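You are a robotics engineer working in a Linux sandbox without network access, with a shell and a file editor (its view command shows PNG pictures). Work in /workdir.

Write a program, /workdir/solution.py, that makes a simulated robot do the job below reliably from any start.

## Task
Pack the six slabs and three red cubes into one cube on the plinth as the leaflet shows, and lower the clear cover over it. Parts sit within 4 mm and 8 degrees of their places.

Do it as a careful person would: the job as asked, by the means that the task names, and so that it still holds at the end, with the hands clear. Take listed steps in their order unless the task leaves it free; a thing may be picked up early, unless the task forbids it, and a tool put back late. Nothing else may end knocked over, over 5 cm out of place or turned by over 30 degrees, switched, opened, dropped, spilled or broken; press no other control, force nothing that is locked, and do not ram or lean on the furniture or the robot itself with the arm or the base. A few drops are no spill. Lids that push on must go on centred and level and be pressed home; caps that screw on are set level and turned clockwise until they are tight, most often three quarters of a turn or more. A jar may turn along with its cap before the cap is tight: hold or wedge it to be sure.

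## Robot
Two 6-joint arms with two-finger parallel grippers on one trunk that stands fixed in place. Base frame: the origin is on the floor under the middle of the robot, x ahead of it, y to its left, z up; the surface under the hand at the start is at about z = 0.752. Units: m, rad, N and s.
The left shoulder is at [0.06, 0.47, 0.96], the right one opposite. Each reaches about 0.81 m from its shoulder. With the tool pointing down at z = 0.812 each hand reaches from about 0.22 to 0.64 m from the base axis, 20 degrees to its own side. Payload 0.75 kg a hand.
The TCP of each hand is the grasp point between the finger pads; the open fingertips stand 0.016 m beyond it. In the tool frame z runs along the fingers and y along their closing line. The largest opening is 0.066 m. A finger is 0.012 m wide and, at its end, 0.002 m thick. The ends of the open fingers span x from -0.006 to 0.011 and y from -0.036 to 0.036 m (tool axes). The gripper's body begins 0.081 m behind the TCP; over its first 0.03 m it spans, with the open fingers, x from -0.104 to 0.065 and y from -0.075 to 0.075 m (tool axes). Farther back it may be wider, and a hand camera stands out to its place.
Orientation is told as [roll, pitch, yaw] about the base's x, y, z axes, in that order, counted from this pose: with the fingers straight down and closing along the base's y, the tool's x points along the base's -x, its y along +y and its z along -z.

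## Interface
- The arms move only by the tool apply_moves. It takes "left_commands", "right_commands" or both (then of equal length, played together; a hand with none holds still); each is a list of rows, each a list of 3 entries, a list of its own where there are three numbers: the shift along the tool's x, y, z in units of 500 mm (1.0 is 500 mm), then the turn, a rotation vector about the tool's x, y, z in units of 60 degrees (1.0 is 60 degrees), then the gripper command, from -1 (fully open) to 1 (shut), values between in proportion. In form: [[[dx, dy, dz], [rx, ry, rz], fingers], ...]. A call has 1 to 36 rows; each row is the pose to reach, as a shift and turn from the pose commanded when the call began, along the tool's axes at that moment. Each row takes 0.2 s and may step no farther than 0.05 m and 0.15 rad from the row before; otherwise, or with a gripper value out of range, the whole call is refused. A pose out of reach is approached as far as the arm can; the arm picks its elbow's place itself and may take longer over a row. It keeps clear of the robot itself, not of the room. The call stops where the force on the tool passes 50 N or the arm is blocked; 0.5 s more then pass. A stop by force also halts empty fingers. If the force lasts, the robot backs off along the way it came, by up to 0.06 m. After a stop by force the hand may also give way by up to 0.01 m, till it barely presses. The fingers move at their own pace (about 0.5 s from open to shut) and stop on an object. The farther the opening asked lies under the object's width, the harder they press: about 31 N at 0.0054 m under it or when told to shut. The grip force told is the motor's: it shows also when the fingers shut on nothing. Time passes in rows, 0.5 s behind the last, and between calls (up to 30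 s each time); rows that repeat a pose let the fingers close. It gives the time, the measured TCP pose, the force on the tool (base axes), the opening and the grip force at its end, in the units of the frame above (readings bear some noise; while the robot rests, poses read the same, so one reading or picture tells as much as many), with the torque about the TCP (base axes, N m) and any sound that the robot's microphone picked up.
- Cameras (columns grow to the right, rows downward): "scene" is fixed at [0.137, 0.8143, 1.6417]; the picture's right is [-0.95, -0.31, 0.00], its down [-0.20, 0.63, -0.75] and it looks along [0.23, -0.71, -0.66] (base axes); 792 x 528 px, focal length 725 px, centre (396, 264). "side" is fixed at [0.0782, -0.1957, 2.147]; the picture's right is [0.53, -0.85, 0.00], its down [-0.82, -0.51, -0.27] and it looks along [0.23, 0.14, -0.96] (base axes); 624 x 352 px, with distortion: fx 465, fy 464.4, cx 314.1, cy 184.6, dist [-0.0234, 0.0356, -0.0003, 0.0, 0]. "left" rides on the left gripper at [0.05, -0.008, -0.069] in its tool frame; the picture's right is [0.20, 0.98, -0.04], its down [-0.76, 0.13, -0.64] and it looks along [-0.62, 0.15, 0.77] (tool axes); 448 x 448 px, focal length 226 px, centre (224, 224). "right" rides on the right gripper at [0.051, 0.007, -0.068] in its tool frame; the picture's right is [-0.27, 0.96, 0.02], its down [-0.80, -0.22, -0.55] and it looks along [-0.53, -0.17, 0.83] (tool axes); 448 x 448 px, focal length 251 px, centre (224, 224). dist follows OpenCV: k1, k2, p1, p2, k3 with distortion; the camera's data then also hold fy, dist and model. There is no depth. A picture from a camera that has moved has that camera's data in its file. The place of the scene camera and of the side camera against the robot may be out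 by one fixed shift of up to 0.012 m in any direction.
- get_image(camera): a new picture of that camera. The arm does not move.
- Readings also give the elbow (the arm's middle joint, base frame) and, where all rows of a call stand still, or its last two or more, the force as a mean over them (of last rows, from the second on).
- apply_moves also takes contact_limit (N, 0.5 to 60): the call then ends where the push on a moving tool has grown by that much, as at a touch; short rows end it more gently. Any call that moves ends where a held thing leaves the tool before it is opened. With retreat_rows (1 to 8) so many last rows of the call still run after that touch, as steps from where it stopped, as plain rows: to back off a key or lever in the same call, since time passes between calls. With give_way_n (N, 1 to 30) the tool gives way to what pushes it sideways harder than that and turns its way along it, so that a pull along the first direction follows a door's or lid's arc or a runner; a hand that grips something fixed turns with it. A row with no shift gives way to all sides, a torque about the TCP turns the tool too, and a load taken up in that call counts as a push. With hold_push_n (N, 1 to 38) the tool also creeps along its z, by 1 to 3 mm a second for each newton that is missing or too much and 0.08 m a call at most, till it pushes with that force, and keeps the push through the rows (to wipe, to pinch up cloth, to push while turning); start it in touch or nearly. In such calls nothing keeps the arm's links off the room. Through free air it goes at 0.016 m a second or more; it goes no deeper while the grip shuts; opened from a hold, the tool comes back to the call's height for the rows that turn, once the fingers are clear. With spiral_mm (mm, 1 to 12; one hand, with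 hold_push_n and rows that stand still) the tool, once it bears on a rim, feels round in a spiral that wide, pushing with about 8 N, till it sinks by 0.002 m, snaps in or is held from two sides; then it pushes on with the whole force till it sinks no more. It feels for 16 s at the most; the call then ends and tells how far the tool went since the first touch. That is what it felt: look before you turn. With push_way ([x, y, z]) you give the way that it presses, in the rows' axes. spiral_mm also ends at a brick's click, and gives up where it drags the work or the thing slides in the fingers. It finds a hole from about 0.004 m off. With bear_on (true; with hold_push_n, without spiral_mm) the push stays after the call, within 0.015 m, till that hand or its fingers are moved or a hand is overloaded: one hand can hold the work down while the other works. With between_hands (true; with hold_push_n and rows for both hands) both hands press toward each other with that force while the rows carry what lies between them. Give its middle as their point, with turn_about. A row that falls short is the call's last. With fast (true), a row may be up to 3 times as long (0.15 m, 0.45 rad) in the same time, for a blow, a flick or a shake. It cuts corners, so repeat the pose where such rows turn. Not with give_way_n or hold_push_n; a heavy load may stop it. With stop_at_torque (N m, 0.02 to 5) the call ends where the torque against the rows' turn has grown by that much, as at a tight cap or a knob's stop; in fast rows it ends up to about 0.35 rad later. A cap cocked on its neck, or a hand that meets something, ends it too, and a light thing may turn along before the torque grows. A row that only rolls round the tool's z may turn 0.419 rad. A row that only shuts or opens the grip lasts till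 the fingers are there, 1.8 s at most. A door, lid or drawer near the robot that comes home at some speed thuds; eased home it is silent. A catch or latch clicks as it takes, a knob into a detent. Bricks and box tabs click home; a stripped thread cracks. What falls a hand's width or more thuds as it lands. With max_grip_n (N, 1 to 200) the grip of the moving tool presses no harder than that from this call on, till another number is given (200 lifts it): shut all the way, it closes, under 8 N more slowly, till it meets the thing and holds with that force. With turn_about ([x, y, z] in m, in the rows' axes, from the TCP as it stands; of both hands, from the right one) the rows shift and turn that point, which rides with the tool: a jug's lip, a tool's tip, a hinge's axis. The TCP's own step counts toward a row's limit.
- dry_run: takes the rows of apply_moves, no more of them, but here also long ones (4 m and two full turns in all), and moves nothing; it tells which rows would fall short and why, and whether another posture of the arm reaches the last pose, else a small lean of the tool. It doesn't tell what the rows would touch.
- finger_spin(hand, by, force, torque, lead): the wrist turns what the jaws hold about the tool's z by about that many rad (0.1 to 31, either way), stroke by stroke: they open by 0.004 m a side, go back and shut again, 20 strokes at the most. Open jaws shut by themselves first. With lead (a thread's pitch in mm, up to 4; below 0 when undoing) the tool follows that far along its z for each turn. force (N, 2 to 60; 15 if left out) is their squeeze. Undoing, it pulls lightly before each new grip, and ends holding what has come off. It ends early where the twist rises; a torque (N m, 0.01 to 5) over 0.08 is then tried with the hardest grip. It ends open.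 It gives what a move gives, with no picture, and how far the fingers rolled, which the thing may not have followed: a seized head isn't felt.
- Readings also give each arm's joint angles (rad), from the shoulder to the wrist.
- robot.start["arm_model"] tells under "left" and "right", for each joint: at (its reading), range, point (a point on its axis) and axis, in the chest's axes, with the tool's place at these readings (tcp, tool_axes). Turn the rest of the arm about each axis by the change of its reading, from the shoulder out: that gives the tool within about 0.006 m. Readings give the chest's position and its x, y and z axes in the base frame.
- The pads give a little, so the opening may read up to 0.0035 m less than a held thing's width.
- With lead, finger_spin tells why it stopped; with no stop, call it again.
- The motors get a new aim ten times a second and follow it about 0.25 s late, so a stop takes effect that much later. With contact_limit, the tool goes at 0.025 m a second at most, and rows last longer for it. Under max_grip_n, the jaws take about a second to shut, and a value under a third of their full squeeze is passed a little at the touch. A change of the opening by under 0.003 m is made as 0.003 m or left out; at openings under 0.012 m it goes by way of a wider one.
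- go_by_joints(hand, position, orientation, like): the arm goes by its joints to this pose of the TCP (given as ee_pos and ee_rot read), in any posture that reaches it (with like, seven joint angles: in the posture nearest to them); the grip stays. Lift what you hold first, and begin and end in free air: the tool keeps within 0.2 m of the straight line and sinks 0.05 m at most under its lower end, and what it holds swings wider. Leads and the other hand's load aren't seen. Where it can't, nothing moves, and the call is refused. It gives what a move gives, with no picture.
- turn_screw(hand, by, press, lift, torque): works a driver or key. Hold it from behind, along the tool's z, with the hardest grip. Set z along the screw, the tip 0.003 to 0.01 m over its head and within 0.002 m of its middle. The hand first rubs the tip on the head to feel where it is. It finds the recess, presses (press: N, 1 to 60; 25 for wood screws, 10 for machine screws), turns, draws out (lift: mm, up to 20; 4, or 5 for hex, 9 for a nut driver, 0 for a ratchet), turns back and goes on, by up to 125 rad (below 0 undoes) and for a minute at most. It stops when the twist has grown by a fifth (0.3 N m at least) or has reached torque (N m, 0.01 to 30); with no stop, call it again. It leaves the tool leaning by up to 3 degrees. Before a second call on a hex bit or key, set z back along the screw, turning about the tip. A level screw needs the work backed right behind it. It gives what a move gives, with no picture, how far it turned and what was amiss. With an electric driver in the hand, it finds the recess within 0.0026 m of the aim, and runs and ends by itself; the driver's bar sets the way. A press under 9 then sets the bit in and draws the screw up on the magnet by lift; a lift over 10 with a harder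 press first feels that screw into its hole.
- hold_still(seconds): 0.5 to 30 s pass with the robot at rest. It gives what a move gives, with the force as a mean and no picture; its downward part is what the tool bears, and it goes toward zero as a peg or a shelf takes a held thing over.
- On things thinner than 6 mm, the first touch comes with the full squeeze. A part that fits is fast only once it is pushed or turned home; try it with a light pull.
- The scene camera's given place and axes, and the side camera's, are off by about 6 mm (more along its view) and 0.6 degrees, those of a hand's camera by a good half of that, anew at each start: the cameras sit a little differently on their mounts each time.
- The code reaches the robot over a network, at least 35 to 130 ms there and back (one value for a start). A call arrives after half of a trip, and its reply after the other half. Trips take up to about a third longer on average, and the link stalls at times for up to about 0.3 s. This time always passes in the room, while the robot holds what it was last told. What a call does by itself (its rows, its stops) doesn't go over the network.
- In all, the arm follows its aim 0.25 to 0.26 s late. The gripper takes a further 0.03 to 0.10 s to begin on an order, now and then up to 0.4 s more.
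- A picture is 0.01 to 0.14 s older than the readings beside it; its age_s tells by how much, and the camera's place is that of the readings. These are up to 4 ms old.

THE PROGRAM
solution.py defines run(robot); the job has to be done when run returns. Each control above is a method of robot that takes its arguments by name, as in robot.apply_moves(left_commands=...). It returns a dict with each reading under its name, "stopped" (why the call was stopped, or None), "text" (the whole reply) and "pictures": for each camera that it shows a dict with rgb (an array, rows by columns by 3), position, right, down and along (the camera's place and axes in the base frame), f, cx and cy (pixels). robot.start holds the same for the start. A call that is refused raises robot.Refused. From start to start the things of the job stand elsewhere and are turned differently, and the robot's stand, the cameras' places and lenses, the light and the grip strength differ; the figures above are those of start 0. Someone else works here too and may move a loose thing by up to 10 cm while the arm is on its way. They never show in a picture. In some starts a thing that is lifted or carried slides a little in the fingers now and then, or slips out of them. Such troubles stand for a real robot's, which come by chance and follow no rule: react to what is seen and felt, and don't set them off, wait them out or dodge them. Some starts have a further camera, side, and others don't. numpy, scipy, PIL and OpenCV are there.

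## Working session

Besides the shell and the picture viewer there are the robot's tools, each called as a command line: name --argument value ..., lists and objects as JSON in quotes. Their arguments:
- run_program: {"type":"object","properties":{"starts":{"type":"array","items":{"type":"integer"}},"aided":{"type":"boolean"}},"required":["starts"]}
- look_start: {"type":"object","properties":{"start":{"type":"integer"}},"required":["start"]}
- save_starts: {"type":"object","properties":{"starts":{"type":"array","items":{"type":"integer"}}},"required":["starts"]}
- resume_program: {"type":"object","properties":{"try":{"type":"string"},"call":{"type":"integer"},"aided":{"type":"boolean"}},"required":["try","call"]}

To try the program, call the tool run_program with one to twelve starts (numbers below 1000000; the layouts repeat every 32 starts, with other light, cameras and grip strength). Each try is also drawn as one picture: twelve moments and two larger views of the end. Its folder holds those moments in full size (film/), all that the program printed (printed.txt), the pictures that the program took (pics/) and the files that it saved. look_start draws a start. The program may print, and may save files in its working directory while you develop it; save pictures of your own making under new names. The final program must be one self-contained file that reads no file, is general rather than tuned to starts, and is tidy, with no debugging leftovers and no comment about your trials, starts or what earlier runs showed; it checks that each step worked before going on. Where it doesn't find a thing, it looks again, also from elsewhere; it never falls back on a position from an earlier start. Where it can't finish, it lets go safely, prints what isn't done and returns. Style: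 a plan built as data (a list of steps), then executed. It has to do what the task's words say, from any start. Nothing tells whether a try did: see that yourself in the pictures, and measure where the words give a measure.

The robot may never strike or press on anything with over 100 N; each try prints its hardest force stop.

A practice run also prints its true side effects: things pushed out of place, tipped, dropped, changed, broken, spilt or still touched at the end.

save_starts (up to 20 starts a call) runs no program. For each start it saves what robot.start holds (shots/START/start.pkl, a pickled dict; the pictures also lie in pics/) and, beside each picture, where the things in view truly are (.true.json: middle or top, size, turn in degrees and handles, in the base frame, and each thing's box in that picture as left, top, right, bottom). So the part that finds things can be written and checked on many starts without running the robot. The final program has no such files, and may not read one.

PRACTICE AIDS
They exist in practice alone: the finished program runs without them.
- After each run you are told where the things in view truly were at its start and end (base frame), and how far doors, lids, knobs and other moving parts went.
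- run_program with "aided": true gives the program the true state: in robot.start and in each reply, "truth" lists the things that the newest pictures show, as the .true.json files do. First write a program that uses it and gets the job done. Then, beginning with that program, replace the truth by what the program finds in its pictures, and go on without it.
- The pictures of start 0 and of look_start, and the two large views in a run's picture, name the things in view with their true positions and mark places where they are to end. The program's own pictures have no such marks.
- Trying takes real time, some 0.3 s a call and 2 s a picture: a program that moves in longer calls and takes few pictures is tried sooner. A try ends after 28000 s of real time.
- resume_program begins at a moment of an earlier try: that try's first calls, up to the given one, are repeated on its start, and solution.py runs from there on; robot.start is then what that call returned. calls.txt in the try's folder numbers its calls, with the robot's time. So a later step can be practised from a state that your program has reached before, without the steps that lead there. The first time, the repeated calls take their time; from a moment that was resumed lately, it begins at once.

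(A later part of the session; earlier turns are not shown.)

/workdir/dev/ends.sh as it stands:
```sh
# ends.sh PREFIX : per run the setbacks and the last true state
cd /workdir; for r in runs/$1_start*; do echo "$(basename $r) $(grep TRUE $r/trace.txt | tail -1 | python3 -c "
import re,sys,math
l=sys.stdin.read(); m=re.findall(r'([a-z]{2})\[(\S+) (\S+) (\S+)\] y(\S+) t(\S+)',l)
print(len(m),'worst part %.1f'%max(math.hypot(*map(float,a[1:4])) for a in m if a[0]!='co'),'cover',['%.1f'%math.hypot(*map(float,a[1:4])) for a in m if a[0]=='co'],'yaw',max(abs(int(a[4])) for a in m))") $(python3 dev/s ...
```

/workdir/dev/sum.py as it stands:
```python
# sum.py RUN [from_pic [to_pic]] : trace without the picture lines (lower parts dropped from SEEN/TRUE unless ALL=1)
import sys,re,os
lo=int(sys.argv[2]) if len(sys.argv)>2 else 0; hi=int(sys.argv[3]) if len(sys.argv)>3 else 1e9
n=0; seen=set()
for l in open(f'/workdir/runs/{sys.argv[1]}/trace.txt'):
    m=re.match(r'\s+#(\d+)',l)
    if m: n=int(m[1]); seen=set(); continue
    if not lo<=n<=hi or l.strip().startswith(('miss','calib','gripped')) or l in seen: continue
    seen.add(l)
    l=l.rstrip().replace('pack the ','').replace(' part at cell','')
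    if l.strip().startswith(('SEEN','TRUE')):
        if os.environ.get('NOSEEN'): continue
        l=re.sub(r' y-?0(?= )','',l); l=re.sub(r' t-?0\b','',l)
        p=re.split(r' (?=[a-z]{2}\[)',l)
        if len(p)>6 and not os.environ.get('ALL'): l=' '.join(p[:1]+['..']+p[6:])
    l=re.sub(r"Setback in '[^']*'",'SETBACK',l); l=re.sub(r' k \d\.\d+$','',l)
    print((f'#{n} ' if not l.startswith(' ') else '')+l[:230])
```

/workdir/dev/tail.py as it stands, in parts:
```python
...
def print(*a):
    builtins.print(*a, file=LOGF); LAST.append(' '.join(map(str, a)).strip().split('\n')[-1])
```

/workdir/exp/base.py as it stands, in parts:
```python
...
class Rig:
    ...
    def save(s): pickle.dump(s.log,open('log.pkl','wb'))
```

run_program --starts '[331,352,353,355,358,360,363,365,369,372]' --aided true

```text
start 331: the program ran to its end; ended at 823 s after 595 calls; force stops 0; side effects: none; picture: runs/031_start331/film.png
truly, at the start (base frame, m): cube puzzle plinth middle [0.506, 0.101, 0.765], turned -178.0 degrees; cream slab middle [0.494, -0.011, 0.775], turned -13.0 degrees; red cube middle [0.548, 0.328, 0.775], turned -160.0 degrees; red cube middle [0.417, 0.39, 0.765], turned 28.0 degrees; green slab middle [0.501, 0.316, 0.787], turned 151.0 degrees; blue slab middle [0.596, 0.241, 0.787], turned 146.0 degrees; cream slab middle [0.404, -0.141, 0.775], turned 11.0 degrees; green slab middle [0.438, 0.306, 0.787], turned -106.0 degrees; blue slab middle [0.587, 0.297, 0.787], turned -25.0 degrees; red cube middle [0.501, 0.222, 0.775], turned 113.0 degrees; clear cover middle [0.548, -0.122, 0.812], turned 164.0 degrees; purple parts board middle [0.513, -0.099, 0.758], turned -107.0 degrees; purple parts board middle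 [0.514, 0.288, 0.758], turned -104.0 degrees; cherry puzzle frame middle [0.546, -0.277, 0.788], turned -7.0 degrees; upper cherry bar middle [0.546, -0.28, 0.777], turned 38.0 degrees; lower cherry bar middle [0.546, -0.281, 0.777], turned -52.0 degrees
truly, at the end (base frame, m): cube puzzle plinth middle [0.507, 0.076, 0.765], turned -178.0 degrees; cream slab middle [0.496, 0.088, 0.83], turned -88.0 degrees; red cube middle [0.53, 0.101, 0.83], turned 2.0 degrees; red cube middle [0.507, 0.077, 0.807], turned -178.0 degrees; green slab middle [0.518, 0.1, 0.796], turned -178.0 degrees; blue slab middle [0.531, 0.066, 0.819], turned -178.0 degrees; cream slab middle [0.519, 0.066, 0.784], turned 2.0 degrees; green slab middle [0.497, 0.053, 0.819], turned -178.0 degrees; blue slab middle [0.484, 0.087, 0.796], turned -178.0 degrees; red cube middle [0.485, 0.053, 0.784], turned -88.0 degrees; clear cover middle [0.506, 0.076, 0.825], turned -178.0 degrees; ell-shaped cube piece middle [0.469, 0.465, 0.764], turned -85.0 degrees; small corner cube piece middle [0.438, 0.546, 0.764], turned -74.0 degrees; code card middle [0.48, -0.437, 0.754], turned -82.0 degrees; timer dial middle [0.484, -0.587, 0.801], turned to 0.0 degrees (shut 0.0, open 355.0); timer middle [0.484, -0.587, 0.77], turned -105.0 degrees
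truly, parts that move: timer dial turns from 0 (shut) to 355 (open) degrees: 0 at the start, 0 to 0 on the way, 0 at the end
done 202 321MB The cube is packed and covered.

start 352: the program ran to its end; ended at 820 s after 614 calls; force stops 0; side effects: none; picture: runs/031_start352/film.png
truly, at the start (base frame, m): cube puzzle plinth middle [0.483, -0.007, 0.764], turned -95.0 degrees; cream slab middle [0.491, -0.121, 0.773], turned -77.0 degrees; red cube middle [0.435, 0.195, 0.775], turned 65.0 degrees; red cube middle [0.431, 0.13, 0.775], turned -50.0 degrees; green slab middle [0.608, 0.157, 0.787], turned -92.0 degrees; blue slab middle [0.505, 0.229, 0.787], turned 69.0 degrees; cream slab middle [0.424, -0.233, 0.775], turned 77.0 degrees; green slab middle [0.591, 0.075, 0.787], turned 173.0 degrees; blue slab middle [0.434, 0.257, 0.787], turned 52.0 degrees; red cube middle [0.607, 0.213, 0.775], turned 166.0 degrees; clear cover middle [0.519, -0.256, 0.815], turned 85.0 degrees; purple parts board middle [0.485, -0.215, 0.758], turned -92.0 degrees; purple parts board middle [0.515, 0.165, 0.758], turned -101.0 degrees; ell-shaped cube piece middle [0.505, 0.33, 0.763], turned -46.0 degrees; left-screw cube piece middle [0.576, 0.301, 0.771], turned 122.0 degrees; cherry puzzle frame middle [0.555, -0.409, 0.789], turned -8.0 degrees
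truly, at the end (base frame, m): cube puzzle plinth middle [0.464, 0.011, 0.764], turned -95.0 degrees; cream slab middle [0.454, 0.025, 0.834], turned -5.0 degrees; red cube middle [0.464, 0.012, 0.809], turned -95.0 degrees; red cube middle [0.438, -0.01, 0.785], turned 85.0 degrees; green slab middle [0.479, 0.035, 0.797], turned 175.0 degrees; blue slab middle [0.488, -0.002, 0.822], turned 175.0 degrees; cream slab middle [0.476, -0.001, 0.785], turned 85.0 degrees; green slab middle [0.45, -0.011, 0.822], turned 175.0 degrees; blue slab middle [0.441, 0.026, 0.797], turned 175.0 degrees; red cube middle [0.491, 0.034, 0.834], turned 85.0 degrees; clear cover middle [0.464, 0.011, 0.828], turned -5.0 degrees; ell-shaped cube piece middle [0.505, 0.33, 0.763], turned -46.0 degrees; cherry puzzle frame middle [0.555, -0.409, 0.789], turned -8.0 degrees; code card middle [0.485, -0.568, 0.753], turned -84.0 degrees; upper cherry bar middle [0.554, -0.413, 0.777], turned 37.0 degrees; lower cherry bar middle [0.554, -0.413, 0.777], turned -53.0 degrees
done 211 309MB The cube is packed and covered.

start 353: the program ran to its end; ended at 898 s after 680 calls; force stops 0; side effects: none; picture: runs/031_start353/film.png
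truly, at the start (base frame, m): cube puzzle plinth middle [0.482, -0.02, 0.761], turned 168.0 degrees; cream slab middle [0.437, -0.171, 0.772], turned -108.0 degrees; red cube middle [0.417, 0.141, 0.772], turned 27.0 degrees; red cube middle [0.392, 0.18, 0.761], turned -53.0 degrees; green slab middle [0.448, 0.209, 0.784], turned -40.0 degrees; blue slab middle [0.581, 0.243, 0.784], turned -143.0 degrees; cream slab middle [0.368, -0.283, 0.766], turned 136.0 degrees; green slab middle [0.551, 0.199, 0.784], turned 154.0 degrees; blue slab middle [0.502, 0.175, 0.784], turned -95.0 degrees; red cube middle [0.487, 0.105, 0.772], turned -83.0 degrees; clear cover middle [0.505, -0.207, 0.809], turned -109.0 degrees; purple parts board middle [0.487, -0.207, 0.755], turned -112.0 degrees; purple parts board middle [0.503, 0.175, 0.755], turned -99.0 degrees; ell-shaped cube piece middle [0.454, 0.342, 0.769], turned -116.0 degrees; cherry puzzle frame middle [0.511, -0.398, 0.784], turned -9.0 degrees; left-screw cube piece middle [0.547, 0.322, 0.768], turned 117.0 degrees
truly, at the end (base frame, m): cube puzzle plinth middle [0.458, -0.011, 0.761], turned 169.0 degrees; cream slab middle [0.467, -0.025, 0.78], turned 169.0 degrees; red cube middle [0.458, -0.011, 0.803], turned 169.0 degrees; red cube middle [0.485, 0.007, 0.826], turned 79.0 degrees; green slab middle [0.443, -0.032, 0.815], turned 169.0 degrees; blue slab middle [0.438, 0.005, 0.792], turned 169.0 degrees; cream slab middle [0.449, 0.002, 0.826], turned -11.0 degrees; green slab middle [0.474, 0.009, 0.792], turned 169.0 degrees; blue slab middle [0.479, -0.027, 0.815], turned -11.0 degrees; red cube middle [0.431, -0.03, 0.78], turned 79.0 degrees; clear cover middle [0.458, -0.01, 0.821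], turned -101.0 degrees; small corner cube piece middle [0.445, 0.427, 0.759], turned -122.0 degrees; ell-shaped cube piece middle [0.454, 0.342, 0.769], turned -116.0 degrees; zigzag cube piece middle [0.457, 0.513, 0.759], turned -94.0 degrees; cherry puzzle frame middle [0.511, -0.398, 0.784], turned -9.0 degrees; code card middle [0.439, -0.556, 0.75], turned -84.0 degrees
done 241 331MB The cube is packed and covered.

start 355: the program ran to its end; ended at 809 s after 586 calls; force stops 0; side effects: none; picture: runs/031_start355/film.png
truly, at the start (base frame, m): cube puzzle plinth middle [0.408, -0.04, 0.754], turned -165.0 degrees; cream slab middle [0.432, -0.18, 0.765], turned 8.0 degrees; red cube middle [0.466, 0.044, 0.754], turned 148.0 degrees; red cube middle [0.427, 0.2, 0.765], turned 101.0 degrees; green slab middle [0.486, 0.16, 0.777], turned -165.0 degrees; blue slab middle [0.478, 0.215, 0.777], turned 15.0 degrees; cream slab middle [0.406, -0.259, 0.765], turned -58.0 degrees; green slab middle [0.582, 0.136, 0.777], turned 151.0 degrees; blue slab middle [0.561, 0.212, 0.777], turned -119.0 degrees; red cube middle [0.526, 0.119, 0.765], turned -152.0 degrees; clear cover middle [0.539, -0.259, 0.805], turned 39.0 degrees; purple parts board middle [0.475, -0.223, 0.747], turned -94.0 degrees; purple parts board middle [0.506, 0.161, 0.747], turned -88.0 degrees; ell-shaped cube piece middle [0.464, 0.307, 0.751], turned -85.0 degrees
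truly, at the end (base frame, m): cube puzzle plinth middle [0.388, -0.011, 0.754], turned -165.0 degrees; cream slab middle [0.373, -0.002, 0.825], turned 105.0 degrees; red cube middle [0.389, -0.011, 0.8], turned 105.0 degrees; red cube middle [0.371, -0.042, 0.775], turned -75.0 degrees; green slab middle [0.394, 0.016, 0.787], turned 15.0 degrees; blue slab middle [0.416, -0.017, 0.812], turned -165.0 degrees; cream slab middle [0.404, -0.02, 0.775], turned 15.0 degrees; green slab middle [0.383, -0.039, 0.812], turned -165.0 degrees; blue slab middle [0.361, -0.006, 0.787], turned 15.0 degrees; red cube middle [0.406, 0.019, 0.825], turned 105.0 degrees; clear cover middle [0.387, -0.01, 0.819], turned -75.0 degrees; small corner cube piece middle [0.442, 0.385, 0.751], turned -83.0 degrees; zigzag cube piece middle [0.458, 0.481, 0.751], turned -99.0 degrees; ell-shaped cube piece middle [0.464, 0.307, 0.751], turned -85.0 degrees; cherry puzzle frame middle [0.547, -0.424, 0.778], turned -7.0 degrees; upper cherry bar middle [0.547, -0.428, 0.766], turned 38.0 degrees
done 200 309MB The cube is packed and covered.

start 358: the program ran to its end; ended at 872 s after 598 calls; force stops 0; side effects: none; picture: runs/031_start358/film.png
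truly, at the start (base frame, m): 
truly, at the end (base frame, m): 
done 199 306MB The cube is packed and covered.

start 360: the program ran to its end; ended at 979 s after 727 calls; force stops 0; side effects: none; picture: runs/031_start360/film.png
truly, at the start (base frame, m): cube puzzle plinth middle [0.531, -0.034, 0.753], turned -3.0 degrees; cream slab middle [0.556, -0.189, 0.764], turned -99.0 degrees; red cube middle [0.44, 0.201, 0.764], turned -89.0 degrees; red cube middle [0.438, 0.101, 0.764], turned 50.0 degrees; green slab middle [0.59, 0.199, 0.776], turned -14.0 degrees; blue slab middle [0.417, 0.221, 0.764], turned -18.0 degrees; cream slab middle [0.441, -0.208, 0.764], turned 10.0 degrees; green slab middle [0.556, 0.067, 0.776], turned 143.0 degrees; blue slab middle [0.522, 0.169, 0.776], turned -8.0 degrees; red cube middle [0.489, 0.107, 0.764], turned 27.0 degrees; clear cover middle [0.525, -0.289, 0.8], turned -41.0 degrees; purple parts board middle [0.51, -0.225, 0.748], turned -113.0 degrees; purple parts board middle [0.529, 0.15, 0.748], turned -99.0 degrees; ell-shaped cube piece middle [0.465, 0.297, 0.752], turned -51.0 degrees
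truly, at the end (base frame, m): 
done 242 328MB The cube is packed and covered.

start 363: the program ran to its end; ended at 1112 s after 802 calls; force stops 0; side effects: none; picture: runs/031_start363/film.png
truly, at the start (base frame, m): cube puzzle plinth middle [0.506, 0.101, 0.765], turned -178.0 degrees; cream slab middle [0.494, -0.01, 0.775], turned -13.0 degrees; red cube middle [0.548, 0.328, 0.775], turned -160.0 degrees; red cube middle [0.416, 0.39, 0.765], turned 28.0 degrees; green slab middle [0.501, 0.316, 0.787], turned 151.0 degrees; blue slab middle [0.596, 0.242, 0.787], turned 146.0 degrees; cream slab middle [0.404, -0.141, 0.775], turned 11.0 degrees; green slab middle [0.438, 0.306, 0.787], turned -106.0 degrees; blue slab middle [0.587, 0.298, 0.787], turned -25.0 degrees; red cube middle [0.501, 0.222, 0.775], turned 113.0 degrees; clear cover middle [0.548, -0.122, 0.812], turned 164.0 degrees; purple parts board middle [0.513, -0.098, 0.758], turned -107.0 degrees; purple parts board middle [0.514, 0.288, 0.758], turned -103.0 degrees; ell-shaped cube piece middle [0.469, 0.465, 0.764], turned -85.0 degrees; cherry puzzle frame middle [0.547, -0.276, 0.788], turned -7.0 degrees; left-screw cube piece middle [0.542, 0.444, 0.772], turned 83.0 degrees
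truly, at the end (base frame, m): cube puzzle plinth middle [0.503, 0.078, 0.765], turned -178.0 degrees; cream slab middle [0.492, 0.09, 0.83], turned 2.0 degrees; red cube middle [0.526, 0.102, 0.83], turned 2.0 degrees; red cube middle [0.504, 0.079, 0.807], turned -178.0 degrees; green slab middle [0.515, 0.102, 0.796], turned -178.0 degrees; blue slab middle [0.527, 0.068, 0.819], turned -178.0 degrees; cream slab middle [0.516, 0.067, 0.784], turned -88.0 degrees; green slab middle [0.493, 0.055, 0.819], turned -178.0 degrees; blue slab middle [0.48, 0.089, 0.796], turned 2.0 degrees; red cube middle [0.481, 0.055, 0.784], turned -88.0 degrees; clear cover middle [0.502, 0.079, 0.825], turned -179.0 degrees; ell-shaped cube piece middle [0.469, 0.465, 0.764], turned -85.0 degrees; small corner cube piece middle [0.437, 0.546, 0.764], turned -73.0 degrees; code card middle [0.48, -0.437, 0.754], turned -82.0 degrees; timer dial middle [0.485, -0.587, 0.801], turned to 0.0 degrees (shut 0.0, open 355.0); timer middle [0.485, -0.587, 0.77], turned -105.0 degrees
truly, parts that move: timer dial turns from 0 (shut) to 355 (open) degrees: 0 at the start, 0 to 0 on the way, 0 at the end
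done 270 351MB The cube is packed and covered.

start 365: the program ran to its end; ended at 1403 s after 854 calls; force stops 0; side effects: none; picture: runs/031_start365/film.png
truly, at the start (base frame, m): 
truly, at the end (base frame, m): 
done 271 354MB The cube is packed and covered.

start 369: the program ran to its end; ended at 925 s after 671 calls; force stops 0; side effects: none; picture: runs/031_start369/film.png
truly, at the start (base frame, m): cube puzzle plinth middle [0.464, -0.036, 0.752], turned -108.0 degrees; cream slab middle [0.418, -0.152, 0.763], turned -16.0 degrees; red cube middle [0.429, 0.172, 0.763], turned -10.0 degrees; red cube middle [0.421, 0.088, 0.763], turned 81.0 degrees; green slab middle [0.586, 0.173, 0.774], turned -81.0 degrees; blue slab middle [0.527, 0.208, 0.774], turned -87.0 degrees; cream slab middle [0.416, -0.238, 0.763], turned 44.0 degrees; green slab middle [0.499, 0.171, 0.774], turned -122.0 degrees; blue slab middle [0.568, 0.091, 0.774], turned -101.0 degrees; red cube middle [0.474, 0.076, 0.763], turned -141.0 degrees; clear cover middle [0.526, -0.213, 0.8], turned 179.0 degrees; yellow square middle [0.495, 0.65, 0.745], turned -55.0 degrees; purple small triangle middle [0.505, 0.725, 0.745], turned -15.0 degrees; teal small triangle middle [0.486, 0.574, 0.745], turned -85.0 degrees; blue large triangle middle [0.61, 0.725, 0.745], turned -92.0 degrees; tangram tray middle [0.599, 0.61, 0.745], turned -89.0 degrees
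truly, at the end (base frame, m): cube puzzle plinth middle [0.451, -0.03, 0.752], turned -107.0 degrees; cream slab middle [0.459, -0.045, 0.771], turned 163.0 degrees; red cube middle [0.451, -0.03, 0.795], turned 163.0 degrees; red cube middle [0.422, -0.046, 0.771], turned -107.0 degrees; green slab middle [0.469, -0.011, 0.783], turned 163.0 degrees; blue slab middle [0.433, -0.012, 0.783], turned -17.0 degrees; cream slab middle [0.444, -0.016, 0.818], turned -17.0 degrees; green slab middle [0.434, -0.049, 0.806], turned 163.0 degrees; blue slab middle [0.47, -0.048, 0.806], turned 163.0 degrees; red cube middle [0.48, -0.015, 0.818], turned -107.0 degrees; clear cover middle [0.451, -0.029, 0.812], turned -17.0 degrees; cherry puzzle frame middle [0.508, -0.44, 0.776], turned -12.0 degrees; upper cherry bar middle [0.507, -0.444, 0.765], turned 33.0 degrees; lower cherry bar middle [0.507, -0.444, 0.765], turned -57.0 degrees; small corner cube piece middle [0.47, 0.372, 0.75], turned -94.0 degrees; zigzag cube piece middle [0.494, 0.456, 0.75], turned 118.0 degrees
done 228 325MB The cube is packed and covered.

start 372: the program ran to its end; ended at 956 s after 687 calls; force stops 0; side effects: none; picture: runs/031_start372/film.png
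truly, at the start (base frame, m): cube puzzle plinth middle [0.47, 0.014, 0.755], turned -99.0 degrees; cream slab middle [0.424, -0.101, 0.762], turned -35.0 degrees; red cube middle [0.424, 0.251, 0.766], turned -156.0 degrees; red cube middle [0.589, 0.182, 0.766], turned -74.0 degrees; green slab middle [0.487, 0.268, 0.778], turned -75.0 degrees; blue slab middle [0.578, 0.24, 0.778], turned 167.0 degrees; cream slab middle [0.377, -0.218, 0.761], turned -102.0 degrees; green slab middle [0.558, 0.118, 0.767], turned 177.0 degrees; blue slab middle [0.409, 0.185, 0.778], turned -167.0 degrees; red cube middle [0.498, 0.143, 0.766], turned -94.0 degrees; clear cover middle [0.545, -0.21, 0.804], turned 69.0 degrees; purple parts board middle [0.496, -0.19, 0.748], turned -83.0 degrees; yellow square middle [0.445, 0.714, 0.747], turned -52.0 degrees; purple small triangle middle [0.451, 0.79, 0.747], turned -12.0 degrees; teal small triangle middle [0.44, 0.639, 0.747], turned -82.0 degrees; cherry puzzle frame middle [0.517, -0.373, 0.779], turned -9.0 degrees
truly, at the end (base frame, m): 
done 241 331MB The cube is packed and covered.
```

```bash
cd /workdir && cp -r src src_031 && bash dev/ends.sh 031; for r in runs/031_*; do echo $r; grep -c "middle cube home" $r/trace.txt; grep -i "setback" $r/trace.txt | head; done; cat runs/031_*/trace.txt | grep -o 'rec-\?[0-9.]*' | sed 's/rec//' | awk 'NF{b=int(($1+100)/0.5)*0.5-100; h[b]++} END{for(k in h) print k, h[k]}' | sort -n
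```

```text
031_start331 10 worst part 1.5 cover ['1.1'] yaw 0 
031_start352 10 worst part 1.7 cover ['0.0'] yaw 0 
031_start353 10 worst part 1.0 cover ['1.1'] yaw 0 #192 the cover caught on something;
031_start355 10 worst part 1.0 cover ['1.5'] yaw 0 #21 the cream thing is no longer where it was;
031_start358 10 worst part 1.2 cover ['3.2'] yaw 0 
031_start360 9 worst part 2.2 cover [] yaw 1 
031_start363 10 worst part 1.5 cover ['1.5'] yaw 1 #204 the cover thing is no longer where it was;
031_start365 10 worst part 1.7 cover ['1.0'] yaw 1 
031_start369 10 worst part 0.9 cover ['1.2'] yaw 0 #18 the work is not where it was;
031_start372 9 worst part 1.9 cover [] yaw 37 #95 stopped in row 6 (right hand): the held thin;#119 stopped in row 7 (left hand): the held thin;
runs/031_start331
0
runs/031_start352
1
runs/031_start353
1
Setback in 'lower the cover over the cube': the cover caught on something
runs/031_start355
0
Setback in 'pack the cream part at cell (1, 0, 0)': the cream thing is no longer where it was
runs/031_start358
0
runs/031_start360
2
runs/031_start363
1
Setback in 'lower the cover over the cube': the cover thing is no longer where it was
runs/031_start365
1
runs/031_start369
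2
Setback in 'draw the plinth into reach': the work is not where it was
runs/031_start372
1
Setback in 'pack the cream part at cell (0, 1, 2)': stopped in row 6 (right hand): the held thing left the tool; the commanded pose is now the measured one
Setback in 'pack the green part at cell (0, 0, 1)': stopped in row 7 (left hand): the held thing left the tool; the commanded pose is now the measured one
-1 6
-0.5 125
0 1004
0.5 19
1 9
1.5 3
2 1
2.5 1
```

```bash
cd /workdir && ls -d src_03* && cat dev/ends.sh; ls runs/031_start372 runs/031_start358; tail -40 runs/031_start358/trace.txt | cut -c1-220
```

```text
src_030
src_031
# ends.sh PREFIX : per run the setbacks and the last true state
cd /workdir; for r in runs/$1_start*; do echo "$(basename $r) $(grep TRUE $r/trace.txt | tail -1 | python3 -c "
import re,sys,math
l=sys.stdin.read(); m=re.findall(r'([a-z]{2})\[(\S+) (\S+) (\S+)\] y(\S+) t(\S+)',l)
print(len(m),'worst part %.1f'%max(math.hypot(*map(float,a[1:4])) for a in m if a[0]!='co'),'cover',['%.1f'%math.hypot(*map(float,a[1:4])) for a in m if a[0]=='co'],'yaw',max(abs(int(a[4])) for a in m))") $(python3 dev/sum.py $(basename $r) | grep -e SETBACK -e 'Not done' | sed 's/SETBACK: //' | cut -c1-48 | tr '\n' ';')"; done
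runs/031_start358:
calls.txt
film
film.png
log.pkl
pics
printed.txt
snaps000.pkl
snaps050.pkl
snaps100.pkl
snaps150.pkl
solution.py
trace.txt

runs/031_start372:
calls.txt
film
film.png
log.pkl
pics
printed.txt
snaps000.pkl
snaps050.pkl
snaps100.pkl
snaps150.pkl
snaps200.pkl
solution.py
trace.txt
   #182 c543 l k13 bl5/9 gr4/9 pl1/9 co6/8 cr7/8 re8/9 bo4/9
  SEEN [425.2 37.0] cr[0.2 -0.4 0.9] y0 t0 re[0.8 -0.2 0.7] y0 t0 re[0.0 0.0 0.0] y-0 t0 gr[0.3 -0.2 0.6] y0 t0 bl[0.3 -0.5 0.3] y0 t0 cr[0.8 1.0 1.0] y0 t0 gr[0.4 0.6 0.8] y0 t0 bl[0.4 0.6 0.8] y0 t0 re[0.3 -0.0 0.6] y1
  TRUE [423.0 31.0] cr[0.8 0.3 -0.6] y0 t0 re[0.8 0.6 -0.6] y0 t0 re[0.0 0.0 -0.4] y0 t0 gr[0.4 0.5 0.0] y0 t0 bl[0.8 -0.1 0.0] y0 t0 cr[0.1 0.1 -0.1] y0 t0 gr[0.5 -0.2 -0.7] y0 t0 bl[0.2 0.5 -0.7] y0 t0 re[0.1 -0.2 -0.1
STEP push the plinth back to where it stood call 543 k 1.031
   shove right cover [14.6 40.5 -0. ] -0.9502414219345667 0.012 [ 15.2  39.4 -90.6]
   #183 c551 r k13 bl2/6 gr6/6 pl3/9 co2/4 cr2/5 re2/7 bo2/7 | bl2/9 gr6/9 pl3/6 re2/7 bo2/4 | bl2/9 gr6/8 pl3/7 re2/6
      miss [-0.3 -2.7 0.8] [0.1 -0.3 -0.3] rec0.0
   #184 c553 r k13 bl2/9 gr6/8 pl2/7 co0/2 cr2/5 re2/6 bo2/3 | bl2/9 gr6/8 pl2/7 re2/6
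      miss [1.9 0.2 4.5] [0.9 -1.1 -0.4] rec-0.0
   #185 c555 r k13 bl2/8 gr6/8 pl2/7 co0/2 cr2/5 re2/7 bo2/3 | bl2/9 gr6/8 pl2/6 cr2/6 re2/6
      miss [1.2 1.1 4.5] [1.0 -1.3 -0.1] rec-0.3
   #186 c557 r k13 bl2/9 gr6/8 pl2/7 co1/1 cr2/5 re2/6 bo2/3 | bl2/9 gr6/8 pl2/7 cr2/6 re2/6
      miss [0.7 0.6 1.1] [0.8 -1.1 -0.2] rec-0.3
   #187 c565 r k13 bl3/9 gr4/7 pl2/9 co6/9 cr5/9 re2/9 bo5/9 bo1/9
   #188 c567 r k13 bl3/9 gr4/8 pl3/7 co7/8 cr5/9 re1/9 bo4/9 bo3/9
   #189 c569 r k13 bl5/9 gr10/6 pl3/9 co5/9 cr7/9 re4/9 bo6/9
  SEEN [438.7 72.8] cr[0.2 -0.6 0.8] y0 t0 re[0.7 -0.1 0.7] y0 t0 re[-0.0 0.0 0.0] y0 t0 gr[0.3 -0.1 0.6] y0 t0 bl[0.3 -0.5 0.3] y0 t0 cr[1.2 0.4 1.1] y-0 t0 gr[0.5 1.0 0.9] y0 t0 bl[0.4 0.6 0.8] y-0 t0 re[0.6 0.1 0.7] y
  TRUE [423.0 31.0] cr[0.8 0.3 -0.6] y0 t0 re[0.8 0.6 -0.6] y0 t0 re[0.0 0.0 -0.4] y0 t0 gr[0.4 0.5 0.0] y0 t0 bl[0.8 -0.1 0.0] y0 t0 cr[0.1 0.1 -0.1] y0 t0 gr[0.5 -0.2 -0.7] y0 t0 bl[0.2 0.5 -0.7] y0 t0 re[0.1 -0.2 -0.1
STEP centre the cover call 569 k 1.031
  grip left cover [441.9 73.9 811.3] lean 0 -0 w [24.3 38.3] cost 0.3
   #190 c574 l k13 bl8/8 gr8/8 pl2/9 co6/8 cr7/9 re7/9 bo4/9
   #191 c577 l k13 bl8/6 gr7/7 pl1/9 co5/7 cr5/9 re7/9 bo1/9
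      miss [1.1 0.5 -0.2] [-0.1 -0.0 -0.1] rec0.0
   #192 c579 l k13 bl8/6 gr6/8 pl0/9 co4/8 cr2/9 re5/8 bo1/9
      miss [0.8 -0.1 0.1] [0.1 -0.0 0.2] rec0.0
  gripped [24.3 23.4]
   #193 c581 l k13 bl10/6 gr4/8 pl0/9 cr1/9 re6/8 bo1/9
   hold cover 0.72>0.95 [ 2.3  0.1  0.1 -0.5  4.  -0.1]
   #194 c582 l k13 bl10/6 gr4/8 pl0/9 cr1/9 re6/8 bo1/9
      miss [-1.0 2.0 -0.3] [4.0 1.2 -0.1] rec0.0 held [6.5 -0.5 66.3] [-4.1 -0.5]
   #195 c584 l k13 bl10/6 gr4/8 pl0/9 cr1/9 re6/8 bo1/9
      miss [-0.8 1.7 -0.2] [4.0 1.3 0.0] rec-0.0 held [6.5 -0.5 66.3] [-4.1 -0.5]
   #196 c586 l k13 bl5/6 gr6/8 pl0/9 cr2/9 re4/8 bo0/9
      miss [0.4 -0.6 0.1] [3.3 0.6 -0.1] rec-0.3 held [6.5 -0.5 66.3] [-4.1 -0.5]
   #197 c593 l k13 bl9/8 gr9/7 pl2/9 co6/8 cr9/9 re7/9 bo4/9
   #198 c595 l k13 bl5/9 gr10/7 pl1/9 co6/9 cr7/8 re4/9 bo7/9 bo1/9
   #199 c597 l k13 bl4/8 gr5/9 pl0/5 co6/9 cr7/9 re6/9 bo3/9 bo5/9 | bl4/8 gr5/8 co6/9 cr7/9 re6/9 bo3/9 bo5/9
  SEEN [438.5 73.1] cr[0.2 -0.6 0.8] y0 t0 re[0.7 -0.2 0.7] y0 t0 re[-0.0 0.0 0.0] y-0 t0 gr[0.3 -0.2 0.6] y0 t0 bl[0.3 -0.5 0.3] y0 t0 cr[0.2 0.4 1.1] y-0 t0 gr[0.0 1.0 0.9] y-0 t0 bl[0.5 0.9 0.8] y-0 t0 re[-0.4 0.0 1.1
  TRUE [423.0 31.0] cr[0.8 0.3 -0.6] y0 t0 re[0.8 0.6 -0.6] y-0 t0 re[0.0 0.0 -0.3] y-0 t0 gr[0.4 0.5 0.0] y0 t0 bl[0.8 -0.1 0.0] y-0 t0 cr[0.1 0.1 -0.1] y0 t0 gr[0.5 -0.2 -0.7] y0 t0 bl[0.2 0.5 -0.7] y-0 t0 re[0.1 -0.2 
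The cube is packed and covered.
```

View /workdir/runs/031_start372/film.png

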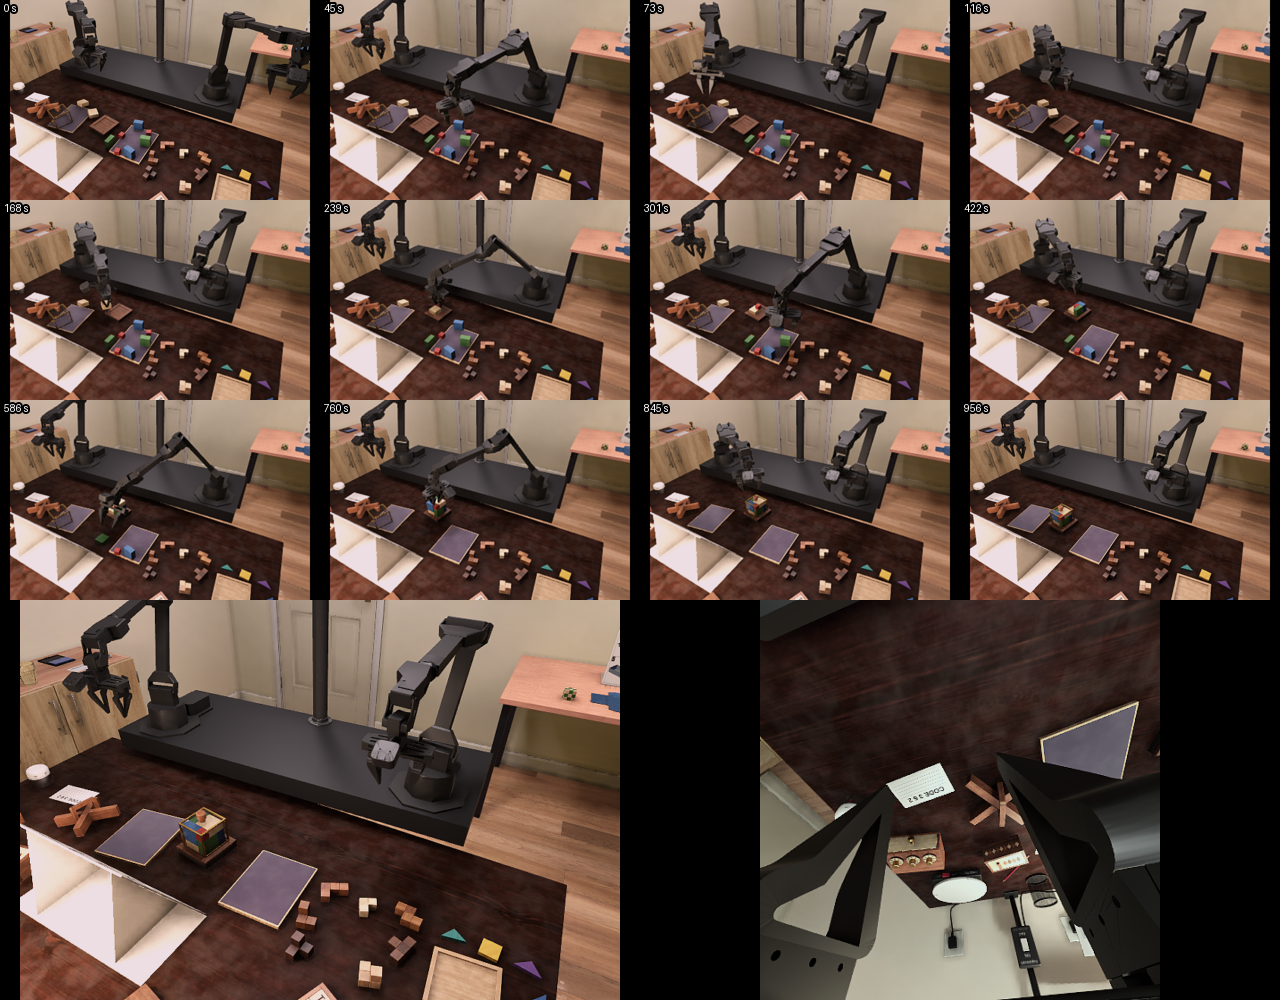

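```bash
cd /workdir && grep TRUE runs/031_start372/trace.txt | tail -1; grep SEEN runs/031_start372/trace.txt | tail -1;  grep SEEN runs/031_start360/trace.txt | tail -1; grep SEEN runs/031_start358/trace.txt | tail -1; ls runs/031_start372/pics | tail -4; OPENBLAS_NUM_THREADS=1 python3 - <<'E'
from PIL import Image
import glob
ims=[]
for s in (358,360,372):
    f=sorted(glob.glob(f'runs/031_start{s}/pics/*.png'))[-3:]
    print(f)
    ims+=[Image.open(x).convert('RGB').resize((448,448)) for x in f]
W=Image.new('RGB',(448*3,448*3))
for i,im in enumerate(ims): W.paste(im,(448*(i%3),448*(i//3)))
W.save('tmp/a.png')
E
```

```text
  TRUE [353.0 13.0] cr[-0.8 0.7 0.1] y0 t0 re[-0.2 -0.6 0.1] y0 t0 re[1.0 0.2 0.1] y0 t0 gr[-0.0 0.5 0.1] y0 t0 bl[-0.5 -0.0 0.1] y0 t0 cr[-1.1 -1.1 0.2] y1 t0 gr[0.0 -0.5 -0.8] y37 t0 bl[1.7 -0.8 0.2] y1 t0 re[0.2 0.6 0.2] y-2 t0
  SEEN [458.6 -7.2] cr[0.3 -0.3 0.7] y-0 t0 re[0.5 -0.5 0.6] y0 t0 re[-0.0 0.0 0.0] y0 t0 gr[0.3 0.9 0.5] y-0 t0 bl[0.1 -0.2 0.4] y0 t0 cr[0.6 -0.2 0.9] y-0 t0 gr[0.6 0.3 0.2] y-0 t1 bl[1.1 0.1 0.5] y-0 t0 re[0.4 -0.5 0.5] y-0 t0 co[-0.5 1.0 0.3] y0 t0
  SEEN [530.6 5.5] cr[0.1 -0.6 0.6] y-0 t1 re[0.3 -0.6 0.3] y-0 t0 re[0.0 0.0 0.0] y0 t0 gr[0.2 0.9 0.3] y-0 t1 bl[-0.0 -0.4 0.3] y-0 t0 cr[1.2 0.4 0.7] y-0 t0 gr[1.2 1.2 0.1] y-0 t1 bl[0.6 0.1 0.6] y-1 t0 re[0.6 -0.5 1.1] y-0 t0 co[-0.7 0.8 0.1] y-0 t0
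  SEEN [438.5 73.1] cr[0.2 -0.6 0.8] y0 t0 re[0.7 -0.2 0.7] y0 t0 re[-0.0 0.0 0.0] y-0 t0 gr[0.3 -0.2 0.6] y0 t0 bl[0.3 -0.5 0.3] y0 t0 cr[0.2 0.4 1.1] y-0 t0 gr[0.0 1.0 0.9] y-0 t0 bl[0.5 0.9 0.8] y-0 t0 re[-0.4 0.0 1.1] y0 t0 co[-1.7 1.3 0.7] y-0 t1
737_right.json
737_right.png
739_right.json
739_right.png
['runs/031_start358/pics/645_left.png', 'runs/031_start358/pics/647_left.png', 'runs/031_start358/pics/649_left.png']
['runs/031_start360/pics/776_right.png', 'runs/031_start360/pics/778_right.png', 'runs/031_start360/pics/780_right.png']
['runs/031_start372/pics/735_right.png', 'runs/031_start372/pics/737_right.png', 'runs/031_start372/pics/739_right.png']
```

View /workdir/tmp/a.png

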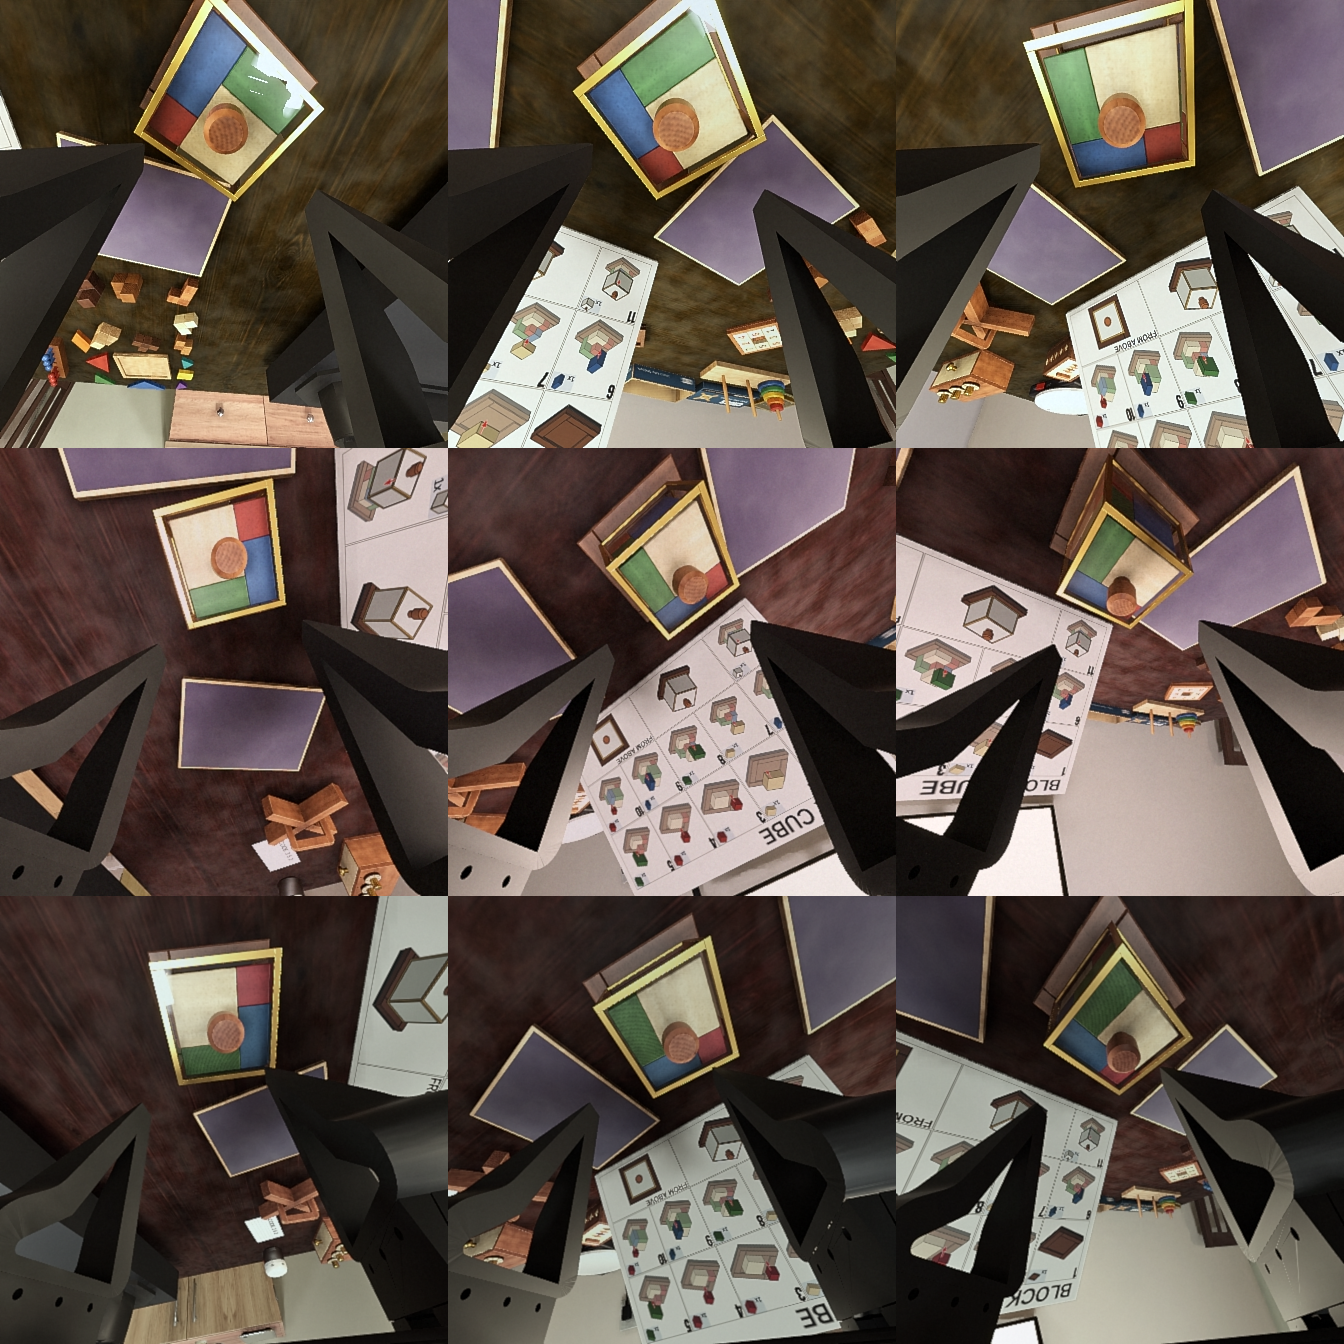

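```bash
cd /workdir; cat dev/final.sh
```

```text
cd /workdir; cat src/*.py | grep -v '^ *trace(' | python3 -c "
import sys,re
s=sys.stdin.read()
s=re.sub(r'\n+(# -{10,})',r'\n\n\n\1',s)
open('solution.py','w').write(s.rstrip()+'\n')"; python3 -m py_compile solution.py && wc -l solution.py; grep -n trace solution.py
```

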